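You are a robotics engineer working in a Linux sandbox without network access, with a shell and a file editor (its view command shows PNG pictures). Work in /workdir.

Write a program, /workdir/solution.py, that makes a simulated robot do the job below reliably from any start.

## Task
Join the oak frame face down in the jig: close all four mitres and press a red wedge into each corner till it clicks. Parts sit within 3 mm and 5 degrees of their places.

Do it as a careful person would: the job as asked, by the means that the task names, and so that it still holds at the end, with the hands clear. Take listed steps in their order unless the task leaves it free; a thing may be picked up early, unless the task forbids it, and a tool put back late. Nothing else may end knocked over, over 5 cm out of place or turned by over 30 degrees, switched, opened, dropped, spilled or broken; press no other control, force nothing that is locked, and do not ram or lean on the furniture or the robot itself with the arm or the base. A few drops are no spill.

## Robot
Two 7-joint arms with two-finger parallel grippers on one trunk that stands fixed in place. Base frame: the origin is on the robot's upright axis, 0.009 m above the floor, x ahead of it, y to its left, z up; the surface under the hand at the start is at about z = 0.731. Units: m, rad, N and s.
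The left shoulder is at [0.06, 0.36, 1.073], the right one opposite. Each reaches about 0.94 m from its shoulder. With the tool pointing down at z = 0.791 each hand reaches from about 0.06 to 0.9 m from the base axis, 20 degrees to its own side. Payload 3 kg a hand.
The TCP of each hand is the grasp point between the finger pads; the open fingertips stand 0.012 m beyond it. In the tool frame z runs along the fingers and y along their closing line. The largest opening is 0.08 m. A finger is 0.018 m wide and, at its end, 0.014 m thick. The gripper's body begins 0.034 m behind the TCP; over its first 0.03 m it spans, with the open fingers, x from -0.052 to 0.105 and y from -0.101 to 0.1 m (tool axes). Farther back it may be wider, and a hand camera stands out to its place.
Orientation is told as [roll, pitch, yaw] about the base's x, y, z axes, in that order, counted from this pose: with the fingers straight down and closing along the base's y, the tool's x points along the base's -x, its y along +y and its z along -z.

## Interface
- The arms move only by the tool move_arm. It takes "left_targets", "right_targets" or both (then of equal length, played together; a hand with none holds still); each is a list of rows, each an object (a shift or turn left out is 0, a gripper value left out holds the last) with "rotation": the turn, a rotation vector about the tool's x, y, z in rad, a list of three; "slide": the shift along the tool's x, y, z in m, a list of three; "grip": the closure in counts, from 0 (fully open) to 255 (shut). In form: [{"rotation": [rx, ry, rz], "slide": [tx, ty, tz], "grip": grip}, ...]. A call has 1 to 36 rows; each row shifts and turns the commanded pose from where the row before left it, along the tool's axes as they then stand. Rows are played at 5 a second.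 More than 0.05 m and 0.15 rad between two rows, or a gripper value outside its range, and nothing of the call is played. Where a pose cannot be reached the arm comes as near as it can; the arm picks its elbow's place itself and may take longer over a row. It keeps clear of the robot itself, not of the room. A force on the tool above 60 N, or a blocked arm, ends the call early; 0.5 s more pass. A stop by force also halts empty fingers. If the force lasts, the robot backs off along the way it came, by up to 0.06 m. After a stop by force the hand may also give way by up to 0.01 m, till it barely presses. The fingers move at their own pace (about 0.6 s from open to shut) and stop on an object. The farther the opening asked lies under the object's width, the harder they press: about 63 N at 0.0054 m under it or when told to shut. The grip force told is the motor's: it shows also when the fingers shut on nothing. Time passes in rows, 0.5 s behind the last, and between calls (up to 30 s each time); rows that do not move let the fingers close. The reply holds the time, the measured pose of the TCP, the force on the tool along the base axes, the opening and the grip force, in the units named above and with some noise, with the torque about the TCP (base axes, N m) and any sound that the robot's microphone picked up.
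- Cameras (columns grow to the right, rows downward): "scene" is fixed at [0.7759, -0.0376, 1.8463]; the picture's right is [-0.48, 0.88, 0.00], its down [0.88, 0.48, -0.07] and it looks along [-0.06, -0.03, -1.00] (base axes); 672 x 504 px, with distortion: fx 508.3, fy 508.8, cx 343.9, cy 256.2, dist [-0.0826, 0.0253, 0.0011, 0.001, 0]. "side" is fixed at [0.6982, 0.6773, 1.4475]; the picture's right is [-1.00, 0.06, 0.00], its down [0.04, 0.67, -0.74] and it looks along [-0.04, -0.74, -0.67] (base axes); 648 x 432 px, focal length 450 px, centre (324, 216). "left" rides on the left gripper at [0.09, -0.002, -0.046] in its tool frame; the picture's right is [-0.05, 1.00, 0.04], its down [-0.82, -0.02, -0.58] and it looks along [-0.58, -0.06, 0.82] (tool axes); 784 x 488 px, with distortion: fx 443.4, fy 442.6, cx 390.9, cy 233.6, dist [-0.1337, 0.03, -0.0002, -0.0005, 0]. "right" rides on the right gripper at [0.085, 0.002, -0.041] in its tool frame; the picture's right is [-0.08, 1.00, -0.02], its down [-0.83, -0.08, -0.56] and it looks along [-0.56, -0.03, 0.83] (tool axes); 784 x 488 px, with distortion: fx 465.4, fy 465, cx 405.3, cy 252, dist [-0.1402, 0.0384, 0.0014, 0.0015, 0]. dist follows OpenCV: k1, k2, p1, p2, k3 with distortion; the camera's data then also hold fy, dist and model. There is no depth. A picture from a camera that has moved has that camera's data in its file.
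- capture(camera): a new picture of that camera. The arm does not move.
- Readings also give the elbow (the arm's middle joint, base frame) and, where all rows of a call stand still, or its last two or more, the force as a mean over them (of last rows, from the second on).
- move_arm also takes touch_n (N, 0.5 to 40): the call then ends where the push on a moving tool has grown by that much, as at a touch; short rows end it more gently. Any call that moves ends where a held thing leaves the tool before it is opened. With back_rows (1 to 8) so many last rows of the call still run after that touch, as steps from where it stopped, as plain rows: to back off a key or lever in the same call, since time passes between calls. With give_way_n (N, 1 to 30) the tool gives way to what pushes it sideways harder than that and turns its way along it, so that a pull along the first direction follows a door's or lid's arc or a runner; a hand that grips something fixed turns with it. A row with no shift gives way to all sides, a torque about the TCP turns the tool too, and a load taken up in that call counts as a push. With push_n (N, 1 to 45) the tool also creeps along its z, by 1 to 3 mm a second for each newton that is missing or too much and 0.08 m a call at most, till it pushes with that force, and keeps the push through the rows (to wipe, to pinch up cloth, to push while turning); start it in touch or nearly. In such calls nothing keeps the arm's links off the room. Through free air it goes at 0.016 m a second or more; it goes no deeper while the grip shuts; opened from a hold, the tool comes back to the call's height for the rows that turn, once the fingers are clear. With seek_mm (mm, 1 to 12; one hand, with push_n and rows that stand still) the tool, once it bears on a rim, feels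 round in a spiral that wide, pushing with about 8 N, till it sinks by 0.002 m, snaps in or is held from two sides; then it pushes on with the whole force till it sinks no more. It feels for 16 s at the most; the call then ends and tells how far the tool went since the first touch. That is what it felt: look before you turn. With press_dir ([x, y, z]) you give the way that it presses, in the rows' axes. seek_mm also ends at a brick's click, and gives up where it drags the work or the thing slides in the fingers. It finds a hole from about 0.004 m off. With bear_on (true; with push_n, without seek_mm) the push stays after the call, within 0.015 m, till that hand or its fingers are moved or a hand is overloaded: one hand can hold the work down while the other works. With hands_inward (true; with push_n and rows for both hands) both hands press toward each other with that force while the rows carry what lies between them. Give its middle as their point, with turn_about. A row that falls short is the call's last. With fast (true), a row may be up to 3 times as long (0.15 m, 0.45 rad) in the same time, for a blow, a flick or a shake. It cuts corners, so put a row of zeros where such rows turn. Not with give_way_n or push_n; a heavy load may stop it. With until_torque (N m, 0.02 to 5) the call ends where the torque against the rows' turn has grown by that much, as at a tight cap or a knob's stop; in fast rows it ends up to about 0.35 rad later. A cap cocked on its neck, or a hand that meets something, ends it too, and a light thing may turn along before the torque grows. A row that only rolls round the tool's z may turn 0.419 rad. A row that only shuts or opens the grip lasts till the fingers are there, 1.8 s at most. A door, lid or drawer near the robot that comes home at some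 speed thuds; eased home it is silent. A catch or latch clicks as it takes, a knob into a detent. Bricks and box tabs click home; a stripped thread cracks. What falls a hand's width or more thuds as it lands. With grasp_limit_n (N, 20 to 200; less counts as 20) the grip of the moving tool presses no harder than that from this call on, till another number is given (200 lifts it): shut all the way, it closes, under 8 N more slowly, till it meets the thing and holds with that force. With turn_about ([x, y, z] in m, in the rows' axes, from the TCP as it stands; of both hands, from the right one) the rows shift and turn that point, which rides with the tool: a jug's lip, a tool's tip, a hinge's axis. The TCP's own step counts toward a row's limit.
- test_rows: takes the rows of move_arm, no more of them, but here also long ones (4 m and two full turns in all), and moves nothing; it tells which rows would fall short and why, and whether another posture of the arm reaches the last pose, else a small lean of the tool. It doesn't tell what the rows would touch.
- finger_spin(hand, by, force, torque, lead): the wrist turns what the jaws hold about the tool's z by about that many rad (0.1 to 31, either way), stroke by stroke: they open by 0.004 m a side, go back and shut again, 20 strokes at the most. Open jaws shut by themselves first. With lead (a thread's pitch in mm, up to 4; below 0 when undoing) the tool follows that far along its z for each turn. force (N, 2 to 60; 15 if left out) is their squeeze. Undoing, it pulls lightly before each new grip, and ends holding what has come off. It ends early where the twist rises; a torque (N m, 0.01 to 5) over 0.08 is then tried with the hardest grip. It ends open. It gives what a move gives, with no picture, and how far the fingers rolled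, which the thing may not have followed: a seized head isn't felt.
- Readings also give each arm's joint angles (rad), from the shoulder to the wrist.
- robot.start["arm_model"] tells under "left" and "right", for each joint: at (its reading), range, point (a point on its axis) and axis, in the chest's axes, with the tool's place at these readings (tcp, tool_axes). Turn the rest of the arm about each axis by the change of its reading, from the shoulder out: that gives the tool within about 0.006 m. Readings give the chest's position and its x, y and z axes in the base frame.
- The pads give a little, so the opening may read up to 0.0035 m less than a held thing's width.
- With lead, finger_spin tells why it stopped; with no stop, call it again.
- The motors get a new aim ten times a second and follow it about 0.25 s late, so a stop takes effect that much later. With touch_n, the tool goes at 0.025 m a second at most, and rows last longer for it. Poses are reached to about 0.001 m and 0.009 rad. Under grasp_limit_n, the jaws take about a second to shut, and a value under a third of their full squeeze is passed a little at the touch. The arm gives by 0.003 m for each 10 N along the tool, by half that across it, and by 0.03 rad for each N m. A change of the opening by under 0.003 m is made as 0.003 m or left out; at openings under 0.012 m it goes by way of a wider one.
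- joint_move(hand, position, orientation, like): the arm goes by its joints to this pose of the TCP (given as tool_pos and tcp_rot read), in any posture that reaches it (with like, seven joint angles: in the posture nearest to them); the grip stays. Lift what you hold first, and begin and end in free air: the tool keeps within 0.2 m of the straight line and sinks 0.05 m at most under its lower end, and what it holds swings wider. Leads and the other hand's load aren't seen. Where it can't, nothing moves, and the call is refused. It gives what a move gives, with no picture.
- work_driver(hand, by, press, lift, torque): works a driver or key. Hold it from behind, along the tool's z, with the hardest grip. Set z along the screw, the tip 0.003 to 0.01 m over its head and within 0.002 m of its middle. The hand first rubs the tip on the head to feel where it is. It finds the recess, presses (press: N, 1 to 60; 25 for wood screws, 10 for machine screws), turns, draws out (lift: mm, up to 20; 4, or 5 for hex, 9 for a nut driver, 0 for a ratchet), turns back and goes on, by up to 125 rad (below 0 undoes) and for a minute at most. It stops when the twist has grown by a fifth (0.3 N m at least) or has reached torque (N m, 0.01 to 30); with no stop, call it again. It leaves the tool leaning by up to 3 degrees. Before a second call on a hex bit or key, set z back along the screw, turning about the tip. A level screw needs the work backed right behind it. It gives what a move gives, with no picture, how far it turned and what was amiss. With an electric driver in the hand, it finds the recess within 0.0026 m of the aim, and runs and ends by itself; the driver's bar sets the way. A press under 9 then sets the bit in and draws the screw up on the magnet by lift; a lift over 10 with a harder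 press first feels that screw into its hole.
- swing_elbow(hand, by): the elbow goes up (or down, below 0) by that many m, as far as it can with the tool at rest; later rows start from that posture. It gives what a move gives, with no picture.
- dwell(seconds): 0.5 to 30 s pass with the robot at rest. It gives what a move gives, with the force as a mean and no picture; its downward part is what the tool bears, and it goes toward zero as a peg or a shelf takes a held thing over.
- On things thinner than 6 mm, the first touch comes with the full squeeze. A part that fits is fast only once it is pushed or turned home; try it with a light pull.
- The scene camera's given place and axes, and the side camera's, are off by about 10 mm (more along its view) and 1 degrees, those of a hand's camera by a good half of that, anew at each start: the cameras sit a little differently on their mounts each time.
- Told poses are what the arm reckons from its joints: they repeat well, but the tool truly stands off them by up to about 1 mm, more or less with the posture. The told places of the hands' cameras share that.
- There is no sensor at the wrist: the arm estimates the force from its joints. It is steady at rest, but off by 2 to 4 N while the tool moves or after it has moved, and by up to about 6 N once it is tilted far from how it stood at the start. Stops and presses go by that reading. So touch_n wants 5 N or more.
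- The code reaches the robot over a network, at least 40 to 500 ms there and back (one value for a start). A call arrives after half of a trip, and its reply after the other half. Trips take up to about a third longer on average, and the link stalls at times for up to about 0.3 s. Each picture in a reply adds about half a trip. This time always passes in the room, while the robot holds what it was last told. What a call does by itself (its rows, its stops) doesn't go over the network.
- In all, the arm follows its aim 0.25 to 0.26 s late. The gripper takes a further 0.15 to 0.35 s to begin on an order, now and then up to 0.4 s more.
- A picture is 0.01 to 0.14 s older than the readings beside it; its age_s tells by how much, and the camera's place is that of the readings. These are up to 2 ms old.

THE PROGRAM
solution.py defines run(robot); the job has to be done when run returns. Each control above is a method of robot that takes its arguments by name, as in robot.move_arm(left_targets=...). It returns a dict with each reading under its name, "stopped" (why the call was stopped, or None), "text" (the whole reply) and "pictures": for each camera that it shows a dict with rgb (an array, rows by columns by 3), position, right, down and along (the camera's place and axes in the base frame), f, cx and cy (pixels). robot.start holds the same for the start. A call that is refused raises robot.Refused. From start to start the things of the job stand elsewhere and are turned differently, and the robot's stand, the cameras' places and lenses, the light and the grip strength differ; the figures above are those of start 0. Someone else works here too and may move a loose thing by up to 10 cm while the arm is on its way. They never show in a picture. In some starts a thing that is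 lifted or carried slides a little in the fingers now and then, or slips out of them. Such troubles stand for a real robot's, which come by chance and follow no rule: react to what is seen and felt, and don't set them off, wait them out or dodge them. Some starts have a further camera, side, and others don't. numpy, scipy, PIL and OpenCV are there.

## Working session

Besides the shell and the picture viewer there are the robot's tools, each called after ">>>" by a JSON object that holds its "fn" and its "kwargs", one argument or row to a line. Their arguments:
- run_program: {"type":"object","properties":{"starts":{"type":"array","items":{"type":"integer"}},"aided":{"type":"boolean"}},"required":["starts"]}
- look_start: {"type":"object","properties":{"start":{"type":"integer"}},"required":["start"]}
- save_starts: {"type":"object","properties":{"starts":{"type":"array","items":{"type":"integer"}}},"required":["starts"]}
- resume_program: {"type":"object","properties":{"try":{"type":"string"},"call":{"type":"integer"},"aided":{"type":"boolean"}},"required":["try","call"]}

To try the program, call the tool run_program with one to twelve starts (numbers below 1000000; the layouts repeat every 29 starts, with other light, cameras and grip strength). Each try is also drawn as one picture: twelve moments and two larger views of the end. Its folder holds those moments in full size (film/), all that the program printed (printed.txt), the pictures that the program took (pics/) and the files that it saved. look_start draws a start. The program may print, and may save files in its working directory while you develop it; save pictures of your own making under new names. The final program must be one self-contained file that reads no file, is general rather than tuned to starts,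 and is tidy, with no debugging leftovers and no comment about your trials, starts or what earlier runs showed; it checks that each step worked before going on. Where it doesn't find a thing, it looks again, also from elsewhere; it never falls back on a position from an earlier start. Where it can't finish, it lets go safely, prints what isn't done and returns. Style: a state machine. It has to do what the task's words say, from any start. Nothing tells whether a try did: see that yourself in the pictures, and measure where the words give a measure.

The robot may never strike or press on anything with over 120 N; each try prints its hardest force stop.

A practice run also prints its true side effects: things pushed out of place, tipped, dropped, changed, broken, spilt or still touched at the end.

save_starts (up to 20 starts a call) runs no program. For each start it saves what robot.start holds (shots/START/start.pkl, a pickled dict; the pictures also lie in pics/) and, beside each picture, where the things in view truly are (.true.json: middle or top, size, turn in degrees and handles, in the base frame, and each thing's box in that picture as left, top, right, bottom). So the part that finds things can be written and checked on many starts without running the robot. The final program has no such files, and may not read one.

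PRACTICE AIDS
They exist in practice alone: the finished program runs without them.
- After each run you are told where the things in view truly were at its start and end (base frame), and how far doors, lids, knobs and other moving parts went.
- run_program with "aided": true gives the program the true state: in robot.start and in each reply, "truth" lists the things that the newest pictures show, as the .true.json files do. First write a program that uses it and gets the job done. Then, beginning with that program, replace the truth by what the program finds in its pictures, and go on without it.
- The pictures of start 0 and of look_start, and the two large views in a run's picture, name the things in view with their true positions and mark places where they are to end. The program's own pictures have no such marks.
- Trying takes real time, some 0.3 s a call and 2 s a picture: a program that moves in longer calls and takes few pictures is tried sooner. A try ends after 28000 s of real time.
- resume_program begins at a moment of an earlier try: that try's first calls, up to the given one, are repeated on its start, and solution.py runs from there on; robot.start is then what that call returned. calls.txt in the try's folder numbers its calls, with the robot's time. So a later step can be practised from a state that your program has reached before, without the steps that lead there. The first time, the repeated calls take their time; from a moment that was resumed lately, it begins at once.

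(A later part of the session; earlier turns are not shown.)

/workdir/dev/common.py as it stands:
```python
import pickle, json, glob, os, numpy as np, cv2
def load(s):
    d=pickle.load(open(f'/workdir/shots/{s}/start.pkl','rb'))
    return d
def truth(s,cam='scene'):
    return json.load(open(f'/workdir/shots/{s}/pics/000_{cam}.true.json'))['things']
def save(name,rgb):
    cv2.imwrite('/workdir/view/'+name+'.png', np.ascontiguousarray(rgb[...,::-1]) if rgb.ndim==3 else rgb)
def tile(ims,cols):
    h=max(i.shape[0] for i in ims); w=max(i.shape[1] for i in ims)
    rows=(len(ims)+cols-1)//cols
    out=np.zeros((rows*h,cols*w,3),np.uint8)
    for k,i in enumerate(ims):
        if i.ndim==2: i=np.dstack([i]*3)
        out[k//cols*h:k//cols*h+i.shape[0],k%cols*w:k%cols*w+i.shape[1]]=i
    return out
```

```bash
cd /workdir && sed -n 420,900p solution.py
```

```text
        self.robot, self.name, self.reply = robot, name, robot.start
        self.model = {key: np.array(value, float) for key, value in robot.start["arm_model"][name].items()}
        self.chest = Pose(robot.start["chest position"], np.transpose(robot.start["chest axes"]))
        self.shoulder = self.chest(self.model["point"][0])
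        self.side = np.sign(self.shoulder[1])
        self.rest = Pose(self.shoulder + [0.3, 0, 0.13], attitude(0))
        self.aim = self.tool
        self.mount = self.tool.inverse() @ View(robot.start["pictures"][name]).told
        self.correction, self.wood, self.brown = Pose(), None, None
        self.clicks = 0

    def reading(self, key):
        return np.array(self.reply[f"{self.name}_{key}"], float)

    @property
    def tool(self):
        return Pose(self.reading("tool_pos"), Rotation.from_euler("xyz", self.reading("tcp_rot")).as_matrix() @ DOWN)

    @property
    def gap(self):
        return float(self.reading("finger_gap"))

    @property
    def force(self):
        return self.reading("contact_force")

    def posture(self, pose):
        """For a tool pose: the wrist's distance from the shoulder, its bend, and its roll from mid-range."""
        axis = pose.R[:, 2]
        line = pose.p - self.HAND * axis - self.shoulder
        ahead = unit(line - axis * (line @ axis))
        line = line - self.WRIST * ahead
        stretch = norm(line)
        cosine = (stretch ** 2 + self.FORE ** 2 - self.UPPER ** 2) / (2 * stretch * self.FORE)
        droop = 0.21 + np.arccos(min(1.0, cosine))
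        forearm = np.cos(droop) * unit(line) - np.sin(droop) * unit(Z - line * line[2] / stretch ** 2)
        return stretch, forearm @ ahead, wrap(heading(-forearm @ pose.R) + self.side * np.pi / 4)

    def leeway(self, pose):
        """How much farther out the wrist may go; near the shoulder, the arm stays within the robot's width."""
        ahead, out, up = pose(-Z * self.HAND) - self.shoulder
        return 0.06 + 2 * max(0, ahead - 0.6 * up - 0.42) - self.side * out

    def slack(self, pose, least_bend=0.25):
        """The room that the arm has to spare at a tool pose; below 0 it is out of reach or out of its lane."""
        stretch, bend, roll = self.posture(pose)
        hand, wrist = self.side * pose.p[1], self.side * pose(-Z * self.HAND)[1]
        lane = min(max(hand, abs(self.shoulder[1])) + 0.05 - wrist, min(hand, wrist) + 0.2, self.leeway(pose))
        return min(0.712 - stretch, stretch - 0.3, (bend - least_bend) / 4, (2.55 - abs(roll)) / 4, lane)

    def chain(self, angles):
        """The tool's pose and the elbow's place at these joint angles."""
        model, links = self.model, [self.chest]
        for point, R in zip(model["point"], turn(model["axis"] * (angles - model["at"])[:, None])):
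            links.append(links[-1] @ Pose(point - R @ point, R))
        return links[-1] @ Pose(model["tcp"], model["tool_axes"].T), links[3](model["point"][3])

    def joints(self, pose):
        """Joint angles for a tool pose, with the elbow up and no farther out than the shoulder."""
        def misfit(angles):
            tool, elbow = self.chain(angles)
            outboard = np.maximum(0, self.side * np.array([elbow[1] - self.shoulder[1], angles[0] / 4]) + 0.01)
            return [*300 * (tool.p - pose.p), *50 * (tool.R - pose.R).ravel(), *40 * outboard, 0.4 * angles[2]]

        low, high = self.model["range"].T
        roll = (low[6] + high[6]) / 2 + self.side * self.posture(pose)[2]
        guess = np.clip([0.2, 0.3, 0, 2, 0, 1, roll], low + 0.1, high - 0.1)
        return least_squares(misfit, guess, bounds=(low + 0.05, high - 0.02), ftol=1e-4, max_nfev=80).x

    def path(self, goal, step, swing, start=None):
        """Poses on the straight way to a goal, turning the way round that the wrist allows."""
        start = start or self.aim
        (yaw, lean), (end_yaw, end_lean) = yaw_and_lean(start.R), yaw_and_lean(goal.R)
        bearing = heading(goal.p - self.shoulder) - heading(start.p - self.shoulder)
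        rough = self.posture(goal)[2] - self.posture(start)[2] + bearing
        spin = rough + wrap(end_yaw - yaw - rough)
        count = int(max(norm(goal.p - start.p) / step, (abs(spin) + 2 * norm(end_lean - lean)) / swing)) + 1
        return [Pose(start.p + t * (goal.p - start.p), attitude(yaw + t * spin, lean + t * (end_lean - lean)))
                for t in np.arange(1, count + 1) / count]

    def note(self, reply, aim):
        """Take in the reply to a move. False if the move ended early."""
        self.reply = reply
        self.clicks += any(sound in str(reply.get("heard")) for sound in ("snap", "click"))
        whole = not reply["stopped"] and not any("out of reach" in key for key in reply)
        self.aim = aim if whole else self.tool
        return whole

    def halt(self):
        return Setback(self.reply["stopped"] or f"the {self.name} arm fell short of its goal")

    def stage(self, goal):
        """The next pose on the way to a goal and its joint angles, so near that the elbow does not swing out."""
        now = self.reading("joint angles")
        for step in (0.2, 0.1, 0.05, 0.025):
            pose, *later = self.path(goal, step, 1.6)
            pose = pose.moved(Y * self.side * min(0, self.leeway(pose))) if later else pose
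            angles = self.joints(pose)
            out = [self.side * self.chain(now + t * (angles - now))[1][1] for t in np.linspace(0, 1, 5)]
            if max(out) < max(out[0], out[-1], abs(self.shoulder[1])) + 8 * MM:
                break
        return pose, angles

    def travel(self, goal):
        """Go to a pose through free air: by the joints or, where that is refused, in rows."""
        while self.aim.differs(goal):
            pose, angles = self.stage(goal)
            euler = Rotation.from_matrix(pose.R @ DOWN).as_euler("xyz")
            try:
                arrived = self.note(self.robot.joint_move(hand=self.name, position=pose.p.tolist(),
                                                          orientation=euler.tolist(), like=angles.tolist()), pose)
            except self.robot.Refused:
                arrived = self.move(pose)
            if not arrived:
                raise self.halt()

    def move(self, *goals, step=0.02, gap=None, rest=0, **options):
        """Go straight through nearby goals, then stand still for rest rows. False if it ended early."""
        poses = [self.aim]
        for goal in goals:
            poses += self.path(goal, step, 0.14, poses[-1])
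        poses += poses[-1:] * rest
        rows = [{"rotation": rotvec(a.R.T @ b.R).tolist(), "slide": a.local(b.p).tolist()}
                for a, b in zip(poses, poses[1:])]
        if gap is not None:
            rows[0]["grip"] = int(np.clip(round(255 * (1 - gap / OPEN)), 0, 255))
        return all(self.note(self.robot.move_arm(**{f"{self.name}_targets": rows[k:k + 36]}, **options), poses[-1])
                   for k in range(0, len(rows), 36))

    def grip(self, gap):
        self.move(gap=gap, rest=3)

    def look(self):
        self.move(rest=1)
        view = View(self.robot.capture(camera=self.name)["pictures"][self.name], self)
        for side in (1, -1):
            span = side * (self.gap / 2 - 2 * MM), side * (self.gap / 2 + 0.028)
            view.cover(self.tool(box((-0.013, 0.013), span, (-0.03, TIP + 2 * MM))))
        return view

    def viewpoint(self, target, distance, yaw, tilt):
        """The tool pose that has a target in the middle of the picture; tilt turns the camera downward."""
        R = attitude(yaw) @ turn(Y * tilt)
        return Pose(target - R @ self.mount(Z * distance), R)


# ---------------------------------------------------------------- camera mount

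def grain(view, points, margin):
    """The table's grain as seen from above, and where a whole patch of it is in the picture."""
    colour, seen = view.from_above(points)
    seen &= cv2.blur(warmth(colour), (5, 5)) > view.arm.wood
    light = np.log(colour.sum(-1) + 24)
    seen = cv2.erode(seen.astype(np.uint8), np.ones((margin, margin), np.uint8), borderValue=0)
    return cv2.GaussianBlur(light, (0, 0), 1.0) - cv2.GaussianBlur(light, (0, 0), 4), seen


def peak_offset(scores):
    """Where a clear, rounded peak lies, counted from the middle of the scores; else None."""
    i, j = np.unravel_index(scores.argmax(), scores.shape)
    if scores[i, j] < 0.7 or min(i, j) < 1 or max(i, j) > len(scores) - 2:
        return None
    q = scores[i - 1:i + 2, j - 1:j + 2].astype(float)
    skew = (q[0, 2] + q[2, 0] - q[0, 0] - q[2, 2]) / 4
    curve = np.array([[2 * q[1, 1] - q[0, 1] - q[2, 1], skew], [skew, 2 * q[1, 1] - q[1, 0] - q[1, 2]]])
    if np.linalg.eigvalsh(curve)[0] < 0.015:
        return None
    fine = np.linalg.solve(curve, [q[2, 1] - q[0, 1], q[1, 2] - q[1, 0]]) / 2
    return fine + (i, j) - len(scores) // 2 if abs(fine).max() < 1 else None


def shared_spots(views, middle, search, cell=0.7 * MM, half=14):
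    """Spots on the table that two views show, as rows of: view, view, pixel, pixel."""
    points = middle + lattice(*[np.arange(-350, 350) * cell] * 2, [0])[:, :, 0]
    grains = [grain(view, points, 2 * half + 9) for view in views]
    wide, rows = half + search, []
    inner = np.pad(np.ones((len(points) - 2 * wide,) * 2, np.uint8), wide)
    for a, b in itertools.combinations(range(len(views)), 2):
        (first, seen), (second, also_seen) = grains[a], grains[b]
        spots = cv2.goodFeaturesToTrack(first, 40, 0.01, half, mask=seen & also_seen & inner, blockSize=5)
        for j, i in () if spots is None else spots[:, 0].astype(int):
            offset = peak_offset(cv2.matchTemplate(second[i - wide:i + wide + 1, j - wide:j + wide + 1],
                                                   first[i - half:i + half + 1, j - half:j + half + 1],
                                                   cv2.TM_CCOEFF_NORMED))
            if offset is not None:
                twin = points[i, j] + np.append(offset, 0) * cell
                rows.append([a, b, *views[a].project(points[i, j]), *views[b].project(twin)])
    return np.array(rows)


def table_colour(views):
    """From views of the table and the jig: the least warmth of wood, and how brown the table is."""
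    colours = np.array([view.rgb[::4, ::4] for view in views])
    steel, table = np.percentile(warmth(colours), (4, 70))
    wood = table - np.clip(0.37 * (table - steel), 0.13, 0.25)
    return wood, np.median(brownness(colours)[warmth(colours) > wood])


def calibrate(views, middle):
    """From views of the table: the correction of the camera's mount, and the table's height.
    The unknowns are the mount's shift and turn, the height, and the error of the arm's told pose in each view."""
    places, axes = np.array([view.told.p for view in views]), np.array([view.told.R for view in views])

    def misfit(x, trust, *pairs):
        errors = x[7:].reshape(-1, 2, 3)
        starts, turns = places + axes @ x[:3] + errors[:, 0] - Z * x[6], turn(errors[:, 1]) @ axes @ turn(x[3:6])
        lines = [(starts[index], np.einsum("nij,nj->ni", turns[index], rays)) for index, rays in pairs]
        first, second = (start - ray * start[:, 2:] / ray[:, 2:] for start, ray in lines)
        return np.append((first - second)[:, :2] / starts[:, 2].mean(), errors * trust * [[2], [1]])

    x = np.concatenate([np.zeros(6), middle[2:], np.zeros(6 * len(views))])
    for search, tolerance, trust in ((45, 0.01, 20), (5, 0.0015, 0.9)):
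        spots = shared_spots(views, np.append(middle[:2], x[6]), search)
        if len(spots) < 40:
            raise Setback("too little of the table's grain is in sight")
        pairs = [(spots[:, k].astype(int), views[0].rays(spots[:, 2 + 2 * k:4 + 2 * k])) for k in (0, 1)]
        x = least_squares(misfit, x, loss="cauchy", f_scale=tolerance, x_scale=0.01, args=(trust, *pairs)).x
        correction = Pose(x[:3], turn(x[3:6]))
        for view in views:
            view.pose = view.told @ correction
    if np.median(abs(misfit(x, trust, *pairs))) > 0.001 or np.median(abs(x[7:])) > 0.001:
        raise Setback("the views of the table do not agree")
    return correction, x[6]


# ---------------------------------------------------------------- finding things

FAINT_RED, CLEAR_RED = 0.55, 0.8  # oak in deep shade may pass for the first


def edge_maps(view, points, pool):
    """For eight edge directions, how clear an edge lies near each point of a lattice, thinned by pool."""
    colour, seen = view.from_above(points)
    smooth = cv2.GaussianBlur(colour, (0, 0), 0.8)
    down, across = np.gradient(smooth, axis=(0, 1)) / (cv2.blur(colour, (11, 11)) + 25)
    steps = np.array([norm(across * np.cos(a) - down * np.sin(a)) for a in np.arange(8) * np.pi / 8], np.float32)
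    steps = np.maximum(steps - 0.7 * np.roll(steps, 4, 0), 0) ** 2 * seen
    return [cv2.blur(cv2.dilate(step / (step + 0.1 ** 2), np.ones((pool + 1,) * 2)), (pool,) * 2)[::pool, ::pool]
            for step in steps]


def outlines(models, view, site, reach, yaws, cell):
    """For each model, where on the plane of a site, within a reach and at which of the yaws, its outline fits best."""
    view, storey, pitch = view.within(site), 7 * MM, 3 * cell
    border = int(max(norm(model.half) for model in models) / pitch) + 1
    rows, columns = (2 * np.array(reach) / pitch).astype(int) + 1
    floor = lattice(*[np.arange(-3 * border, 3 * (count + border)) * cell for count in (rows, columns)], [0])[:, :, 0]
    maps = lru_cache(lambda level: edge_maps(view, floor - (*reach, -storey * level), 3))
    for model in models:
        tangents = model.shape.tangents @ model.pose.R.T
        upper = (model.shape.outward @ model.pose.R[2] > -0.55) & (abs(tangents[:, 2]) < 0.8)
        edges, bearings = model.edges[upper], heading(tangents[upper].T)
        levels = [maps(round((z - model.foot) / storey)) for z in edges[:, 2]]
        scores = np.zeros((len(yaws), rows, columns), np.float32)
        for score, yaw in zip(scores, yaws):
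            cells = np.round(edges @ turn(Z * yaw).T / pitch).astype(int) + border
            for (i, j, _), level, way in zip(cells, levels, np.round((bearings + yaw) * 8 / np.pi).astype(int) % 8):
                score += level[way][i:i + rows, j:j + columns]
        k, i, j = np.unravel_index(scores.argmax(), scores.shape)
        stand = Pose(np.array([i, j, 0]) * pitch - (*reach, model.foot), turn(Z * yaws[k]))
        yield Thing(model.shape, site @ stand @ model.pose, model.scale, scores.max() / len(edges))


def best(things):
    return max(things, key=lambda thing: thing.support, default=None)


def overlap(first, second):
    return any(a.holds(b.place(b.shape.points * 0.7)).mean() > 0.1 for a, b in ((first, second), (second, first)))


def find_jig(views, table, cell):
    """The jig standing on a table of that height, or None."""
    models = [Thing(JIG, Pose(), scale) for scale in (1, 0.94, 0.97, 1.035, 1.07)]
    jig = best(outlines(models, views[0], Pose([0.65, 0, table]), (0.3, 0.5), np.radians(np.arange(0, 180, 2.5)), cell))
    if jig.support < 0.5:
        return None
    for _ in range(3):
        jig = fit(jig, views, spread(3, 0.01, 0.01, 1.5, 0.02))
        jig = jig.at(jig.pose.moved(Z * (table - jig.foot)))
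    return fit(jig, views, spread(1, 2, 0.05, 0.5, 0.01), search=False) if len(views) > 1 else jig


def streaks(view):
    """For each pixel, how much light and dark alternate round it. A plain edge does not count."""
    light, patch = cv2.GaussianBlur(np.log(view.rgb[..., :2].sum(-1) + 16), (0, 0), 1), np.ones((11, 11))
    return cv2.morphologyEx(light, cv2.MORPH_CLOSE, patch) - cv2.morphologyEx(light, cv2.MORPH_OPEN, patch)


@lru_cache(8)
def oak_map(view):
    """How much each pixel looks like oak, from 0 to 1: wood that is browner or more streaked than the table.
    The table's hue is fitted across the picture."""
    colour, excess = cv2.blur(view.rgb, (5, 5)), view.brown - view.arm.brown
    wooden = (warmth(colour) > view.arm.wood) & (colour[..., 0] > 0.3 * np.percentile(colour[..., 0], 80))
    x, y = np.indices(excess.shape) / len(excess)
    terms, sparse, hue = np.stack([x ** 0, x, y, x * x, x * y, y * y], -1), np.s_[::6, ::6], np.zeros(6)
    for _ in range(6):
        weights = wooden[sparse] / (1 + ((excess[sparse] - terms[sparse] @ hue) / 0.04) ** 2)
        weighted = (terms[sparse] * weights[..., None]).reshape(-1, 6)
        hue = np.linalg.solve(weighted.T @ weighted + np.eye(6), weighted.T @ (weights * excess[sparse]).ravel())
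    signs = np.maximum(excess - terms @ hue, 0) / 0.25 + np.maximum(streaks(view) - 0.055, 0) / 0.06
    return np.tanh(signs).astype(np.float32) * wooden * view.open


def in_oak(view):
    """The same view with the oak bright and all else grey."""
    plain = copy.copy(view)
    plain.rgb = np.dstack([100 + 100 * oak_map(view)] * 3)
    return plain


def oak_bars(view, height, known, least):
    """Poses along the oak-like bars in a view that are at least so clear, apart from known things."""
    oak = oak_map(view).copy()
    offsets = lattice(*[np.arange(-0.45, 0.45, 5 * MM)] * 2, [0])[:, :, 0]
    frames = [Pose(view.hit(view.centre, height), turn(Z * yaw)) for yaw in np.radians(np.arange(0, 180, 4))]
    pixels = np.array([view.project(frame(offsets)) for frame in frames], np.float32)
    seen, bodies = view.shows(pixels), [thing.corners for thing in known]
    along = np.exp(-np.linspace(-1.25, 1.25, 45) ** 4)
    across = np.array([-1, -1, -1, -1, 0, 1, 3, 4, 4, 4, 3, 1, 0, -1, -1, -1, -1]) / 20
    for _ in range(5):
        for body in bodies:
            oak[view.distance_from(body) < 3] = 0
        scores = np.array([cv2.sepFilter2D(view.sample(grid, oak) * mask, -1, across, along / along.sum())
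                           for grid, mask in zip(pixels, seen)])
        if scores.max() < least:
            return
        k, i, j = np.unravel_index(scores.argmax(), scores.shape)
        bar = frames[k] @ Pose(offsets[i, j])
        bodies = [bar(box((-0.1, 0.1), (-0.018, 0.018), [0]))]
        yield bar


def is_oak(side):
    """Whether the pictures confirm a side by its edges and by its colour."""
    core = side.place(lattice(np.linspace(-0.6, 0.6, 15), (-0.6, -0.2, 0.3), [0.4])[:, :, 0] * side.shape.half)
    votes = [(warmth(colour) > view.arm.wood)[seen] for view in side.views for colour, seen in [view.from_above(core)]]
    return side.support > 0.35 and sum(map(np.sum, votes)) > 0.8 * sum(map(len, votes))


def contrast(side, view):
    """How much of a side's outline is more like oak within than without. Each end counts as much as a flank."""
    distance = view.distance_from(side.corners) * norm(view.pose.p - side.pose.p) / view.focal[0]
    within, without = (distance == 0) & (view.open > 0), (abs(distance - 5 * MM) < 3 * MM) & (view.open > 0)
    if within.sum() < 100:
        return 0
    steps = np.max([np.percentile(sign[within], 30) - sign[without]
                    for sign in (view.brown / 0.06, oak_map(view) / 0.4)], 0).clip(0, 1)
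    offsets = view.hit(np.argwhere(without)[:, ::-1], side.pose.p[2]) - side.pose.p
    along, across = offsets @ side.pose.R[:, 0], offsets @ np.cross(Z, side.pose.R[:, 0])
    sectors = np.where(abs(along) > side.half[0] - 0.02, 2 * np.sign(along), np.sign(across))
    return np.mean([steps[sectors == k].mean() if (sectors == k).sum() > 20 else 0.5 for k in (-2, -1, 1, 2)])


def evidence(side):
    """How well the pictures speak for a side lying just so; above 0 it is plausible.
    Edges along the side count little, since the grain mimics them. A plain face fits anywhere more easily."""
    edges = Edges(side, side.views, 4)
    found = edges.nearness(np.zeros(len(edges.index)), 0.9).max(1)
    gains = np.where(abs(side.shape.tangents[edges.index, 0]) > 0.9, 0.4 * found - 0.12, 1.6 * found - 1)
    return gains.sum() + sum(50 * contrast(side, view) - 20 * (side.pose.R[2, 2] < -0.5) - 10 for view in side.views)


def side_guesses(views, bar, table, scale):
    """Rough poses of either kind of side near a bar: face down, on its edge and face up."""
    models = [Thing(shape, Pose(R=turn(X * roll)), scale) for shape in (LONG, SHORT) for roll in (0, np.pi / 2, np.pi)]
    site = Pose([*bar.p[:2], np.clip(bar.p[2] - 0.014, table, table + 0.025)], turn(Z * heading(bar.R[:, 0])))
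    yaws = np.radians(np.add.outer((0, 180), np.arange(-16, 17, 2)).ravel())
    guesses = [Thing(shape, bar, scale) for shape in (LONG, SHORT)]
    for view in (*views, *map(in_oak, views)):
        guesses += [new for new in outlines(models, view, site, (0.045, 0.018), yaws, MM)
                    if all(new.shape is not old.shape or new.pose.differs(old.pose, 4 * MM, 0.05) for old in guesses)]
    return guesses


def find_side(views, bar, table, scale):
    """The side that lies about along a bar, on a face, on its edge or leaning; or None."""
    wide, narrow = spread(3, 8, 5, 2), spread(1.5, 2, 1, 1)
    trials = [fit(guess.at(guess.pose @ Pose(R=turn(X * roll))), views, doubt)
              for guess in side_guesses(views, bar, table, scale)
              for roll, doubt in ((0, narrow), (0, wide), (0.4, wide), (-0.4, wide))]
    trials = sorted((trial for trial in trials if trial.support > 0.27), key=evidence)[-8:]
    trials += [fit(trial, views, spread(2, 5, 4, 1.5)) for trial in trials]
    side = max((trial for trial in trials if trial.foot > table - 8 * MM and is_oak(trial)), key=evidence, default=None)
    if side is None or evidence(side) < 0:
        return None
    levelled = side.pose.moved(0, np.cross(side.pose.R @ nearest_axis(side.pose.R[2]), Z))
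    level = fit(side.at(levelled), views, spread(1, 2, 0.01, 0.5), search=False)
    return side if side.support > level.support + 0.06 else level


def red_blobs(view, height, least=FAINT_RED):
    """The outlines, in pixels, of patches at least so red and of a wedge's size at that height; the reddest first."""
    red = cv2.GaussianBlur(redness(view.rgb), (0, 0), 0.7) * view.open
    span = np.ones((int(0.035 * view.focal[0] / max(view.pose.p[2] - height, 0.05)),) * 2)
    labels, _ = ndimage.label((red > 0.42) & (cv2.morphologyEx(red, cv2.MORPH_TOPHAT, span) > 0.3))
    blobs = {}
    for label in np.flatnonzero(np.bincount(labels.ravel()) > 8)[1:]:
        peak = np.percentile(red[labels == label], 90)
        patch = (labels == label) & (red > 0.6 * peak)
        outline = max(cv2.findContours(patch.astype(np.uint8), cv2.RETR_EXTERNAL, cv2.CHAIN_APPROX_NONE)[0], key=len)
        area = cv2.contourArea(view.hit(outline[:, 0], height)[:, :2].astype(np.float32) / MM)
        if peak > least and 70 < area < 1100 and view.shows(outline[:, 0]).all():
            blobs[peak] = outline[:, 0].astype(float)
    return [blobs[peak] for peak in sorted(blobs, reverse=True)]


def middle_of(outline):
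    return np.array(cv2.minAreaRect(outline.astype(np.float32))[0])


def is_red(wedge, views, least=FAINT_RED):
    """Whether a view shows both halves of a wedge as one red patch."""
    halves = wedge.place(np.outer((0.5, -0.5), X) * WEDGE.half) + Z * wedge.half[2]
    return any(all(cv2.pointPolygonTest(np.float32(blob), tuple(pixel), False) > 0 for pixel in view.project(halves))
               for view in views for blob in red_blobs(view, halves[0, 2], least))


def wedges_in(side):
    """The wedges that stick in the open mitres of a side."""
    poses = [Pose([end * (side.half[0] - 15 * MM * side.scale), -3 * MM * side.scale, 3.7 * MM * side.scale],
                  turn(Z * end * np.pi / 4)) for end in (1, -1)]
    wedges = [replace(side, shape=WEDGE, pose=side.pose @ pose) for pose in poses]
    return [wedge for wedge in wedges if is_red(wedge, side.views)]


def find_wedge(views, spot, scale):
    """The wedge nearest to a spot, however it lies, from its silhouettes in two close views; or None."""
    blobs = [min(red_blobs(view, spot[2]), key=lambda blob: norm(middle_of(blob) - view.project(spot)), default=None)
             for view in views]
    if any(blob is None for blob in blobs):
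        return None
    middle = least_squares(lambda p: np.ravel([view.project(p) - middle_of(blob) for view, blob in zip(views, blobs)]),
                           spot, x_scale=MM).x
    ways = turn(np.outer(np.arange(12) * np.pi / 12, Z))[:, 0, :2].T

    def fits(trials, count, tilt):
        corners = middle + scale * WEDGE.corners @ trials.transpose(0, 2, 1)
        misfit = sum(norm(np.ptp(view.project(corners) @ ways, axis=1) - np.ptp(blob @ ways, axis=0))
                     for view, blob in zip(views, blobs))
        return [fit(Thing(WEDGE, Pose(middle, R @ turn(X * roll)), scale), views, spread(0.5, 1.5, tilt, 3))
                for R in trials[np.argsort(misfit)[:count]] for roll in (0, np.pi / 2)]

    yaws = turn(np.outer(np.radians(np.arange(0, 180, 6)), Z))
    flat = best(fits(yaws, 2, 0.01) + fits(yaws @ turn(Y * np.pi / 2), 2, 0.01))
    tilted = best(fits(Rotation.random(4000, random_state=0).as_matrix(), 12, 6))
    leaning = abs(tilted.pose.R[2]).max() < np.cos(0.15) and tilted.support > flat.support + 0.05
    wedge = tilted if leaning else flat
    return wedge if wedge.support > 0.42 else None


# ---------------------------------------------------------------- planning

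BOARD = 10 * MM
RABBET_WALL = np.array([0, -3.5, 11]) * MM
# For each quarter turn of a side: the point between the top edges of the faces to be gripped, and their distance.
CRESTS = [(RABBET_WALL, 29 * MM), (-14 * MM * Y, 22 * MM), (-11 * MM * Z, 36 * MM), (7 * MM * Y, 22 * MM)]
FLIP = Pose(R=turn(X * np.pi))
ON_EDGE = [turn(axis * np.pi / 2) for axis in (X, -X, Y, -Y)]
WAYS_UP = [np.eye(3)], ON_EDGE, [FLIP.R]  # how a wedge may lie: upright, a quarter turn from it, a half turn
LOOSE = 12  # the cost of a grip in which a wedge can twist
LEANS = np.radians([0, 10, -10, 20, -20, 28, -28, 36, 39, 42, 48])
FINGERTIPS = box(np.linspace(-9, 9, 13), np.linspace(-14, 14, 15), np.linspace(-8, 12, 21)) * MM


@lru_cache
def hand_points(gap, margin):
    """Points on the gripper's skin in tool axes, the fingers grown sideways by a margin."""
    wide, deep = np.linspace(-1, 1, 9), np.linspace(0, 1, 8)
    finger = np.vstack([box(wide * (9 * MM + margin), gap / 2 + deep * (14.5 * MM + margin), (TIP, 4 * MM, -4 * MM)),
                        box(wide * (11 * MM + margin), gap / 2 + deep * (25 * MM + margin), [-12 * MM])])
    body = box((-0.026, 0, 0.026), np.linspace(-0.104, 0.104, 21), [-0.032])
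    fittings = [box([x], wide * 50, [z]) * MM for x, z in ((-55, -42), (60, -40), (90, -40), (108, -54))]
    return np.vstack([finger, finger * [1, -1, 1], body, *fittings])


def fingertips_at(point, R):
    """The tool pose that has the lowest edge of the shut fingertips at a point."""
    edge = -9 * MM * np.sign(round(R[2, 0], 3))
    return Pose(point - R @ [edge, 0, TIP], R)
```

```bash
cd /workdir && cmp solution.py bak/solution_037.py && ls runs/037_start3001 && cat runs/037_start3001/printed.txt && grep -n -i "stop" runs/037_start3009/calls.txt | cut -c1-300 | head; head -5 runs/037_start3009/calls.txt | cut -c1-300; cat dev/fp.py
```

```text
calls.txt
film
film.png
pics
printed.txt
solution.py
The frame is joined and all four wedges are home.
1 1.7 s joint_move
2 3.3 s joint_move
3 4.8 s joint_move
4 6.1 s joint_move
5 6.3 s capture
# python fp.py RUN call... : pictures of a final-build run by call number
import sys,argparse
from common import *
ap=argparse.ArgumentParser(); ap.add_argument('run'); ap.add_argument('idx',nargs='*',type=int); ap.add_argument('-c',type=int,default=3); ap.add_argument('-s',type=float,default=.6)
a=ap.parse_args(); R='/workdir/runs/'+a.run
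C=[l.split() for l in open(R+'/calls.txt')]; caps=[int(c[0]) for c in C if c[3]=='capture']
F=[f for f in sorted(glob.glob(R+'/pics/*.png'),key=lambda f:int(os.path.basename(f).split('_')[0])) if '/000_' not in f]
if not a.idx: print(''.join(' C%s '%c[0] if c[3]=='capture' else c[3][0] for c in C)); sys.exit()
print(len(F),len(caps)); ims=[]
for i in a.idx:
    im=cv2.resize(cv2.imread(F[caps.index(i)])[...,::-1],None,fx=a.s,fy=a.s,interpolation=cv2.INTER_AREA)
    cv2.putText(im,str(i),(4,18),0,.6,(0,255,255),2); ims.append(im)
save('p',tile(ims,a.c))
```

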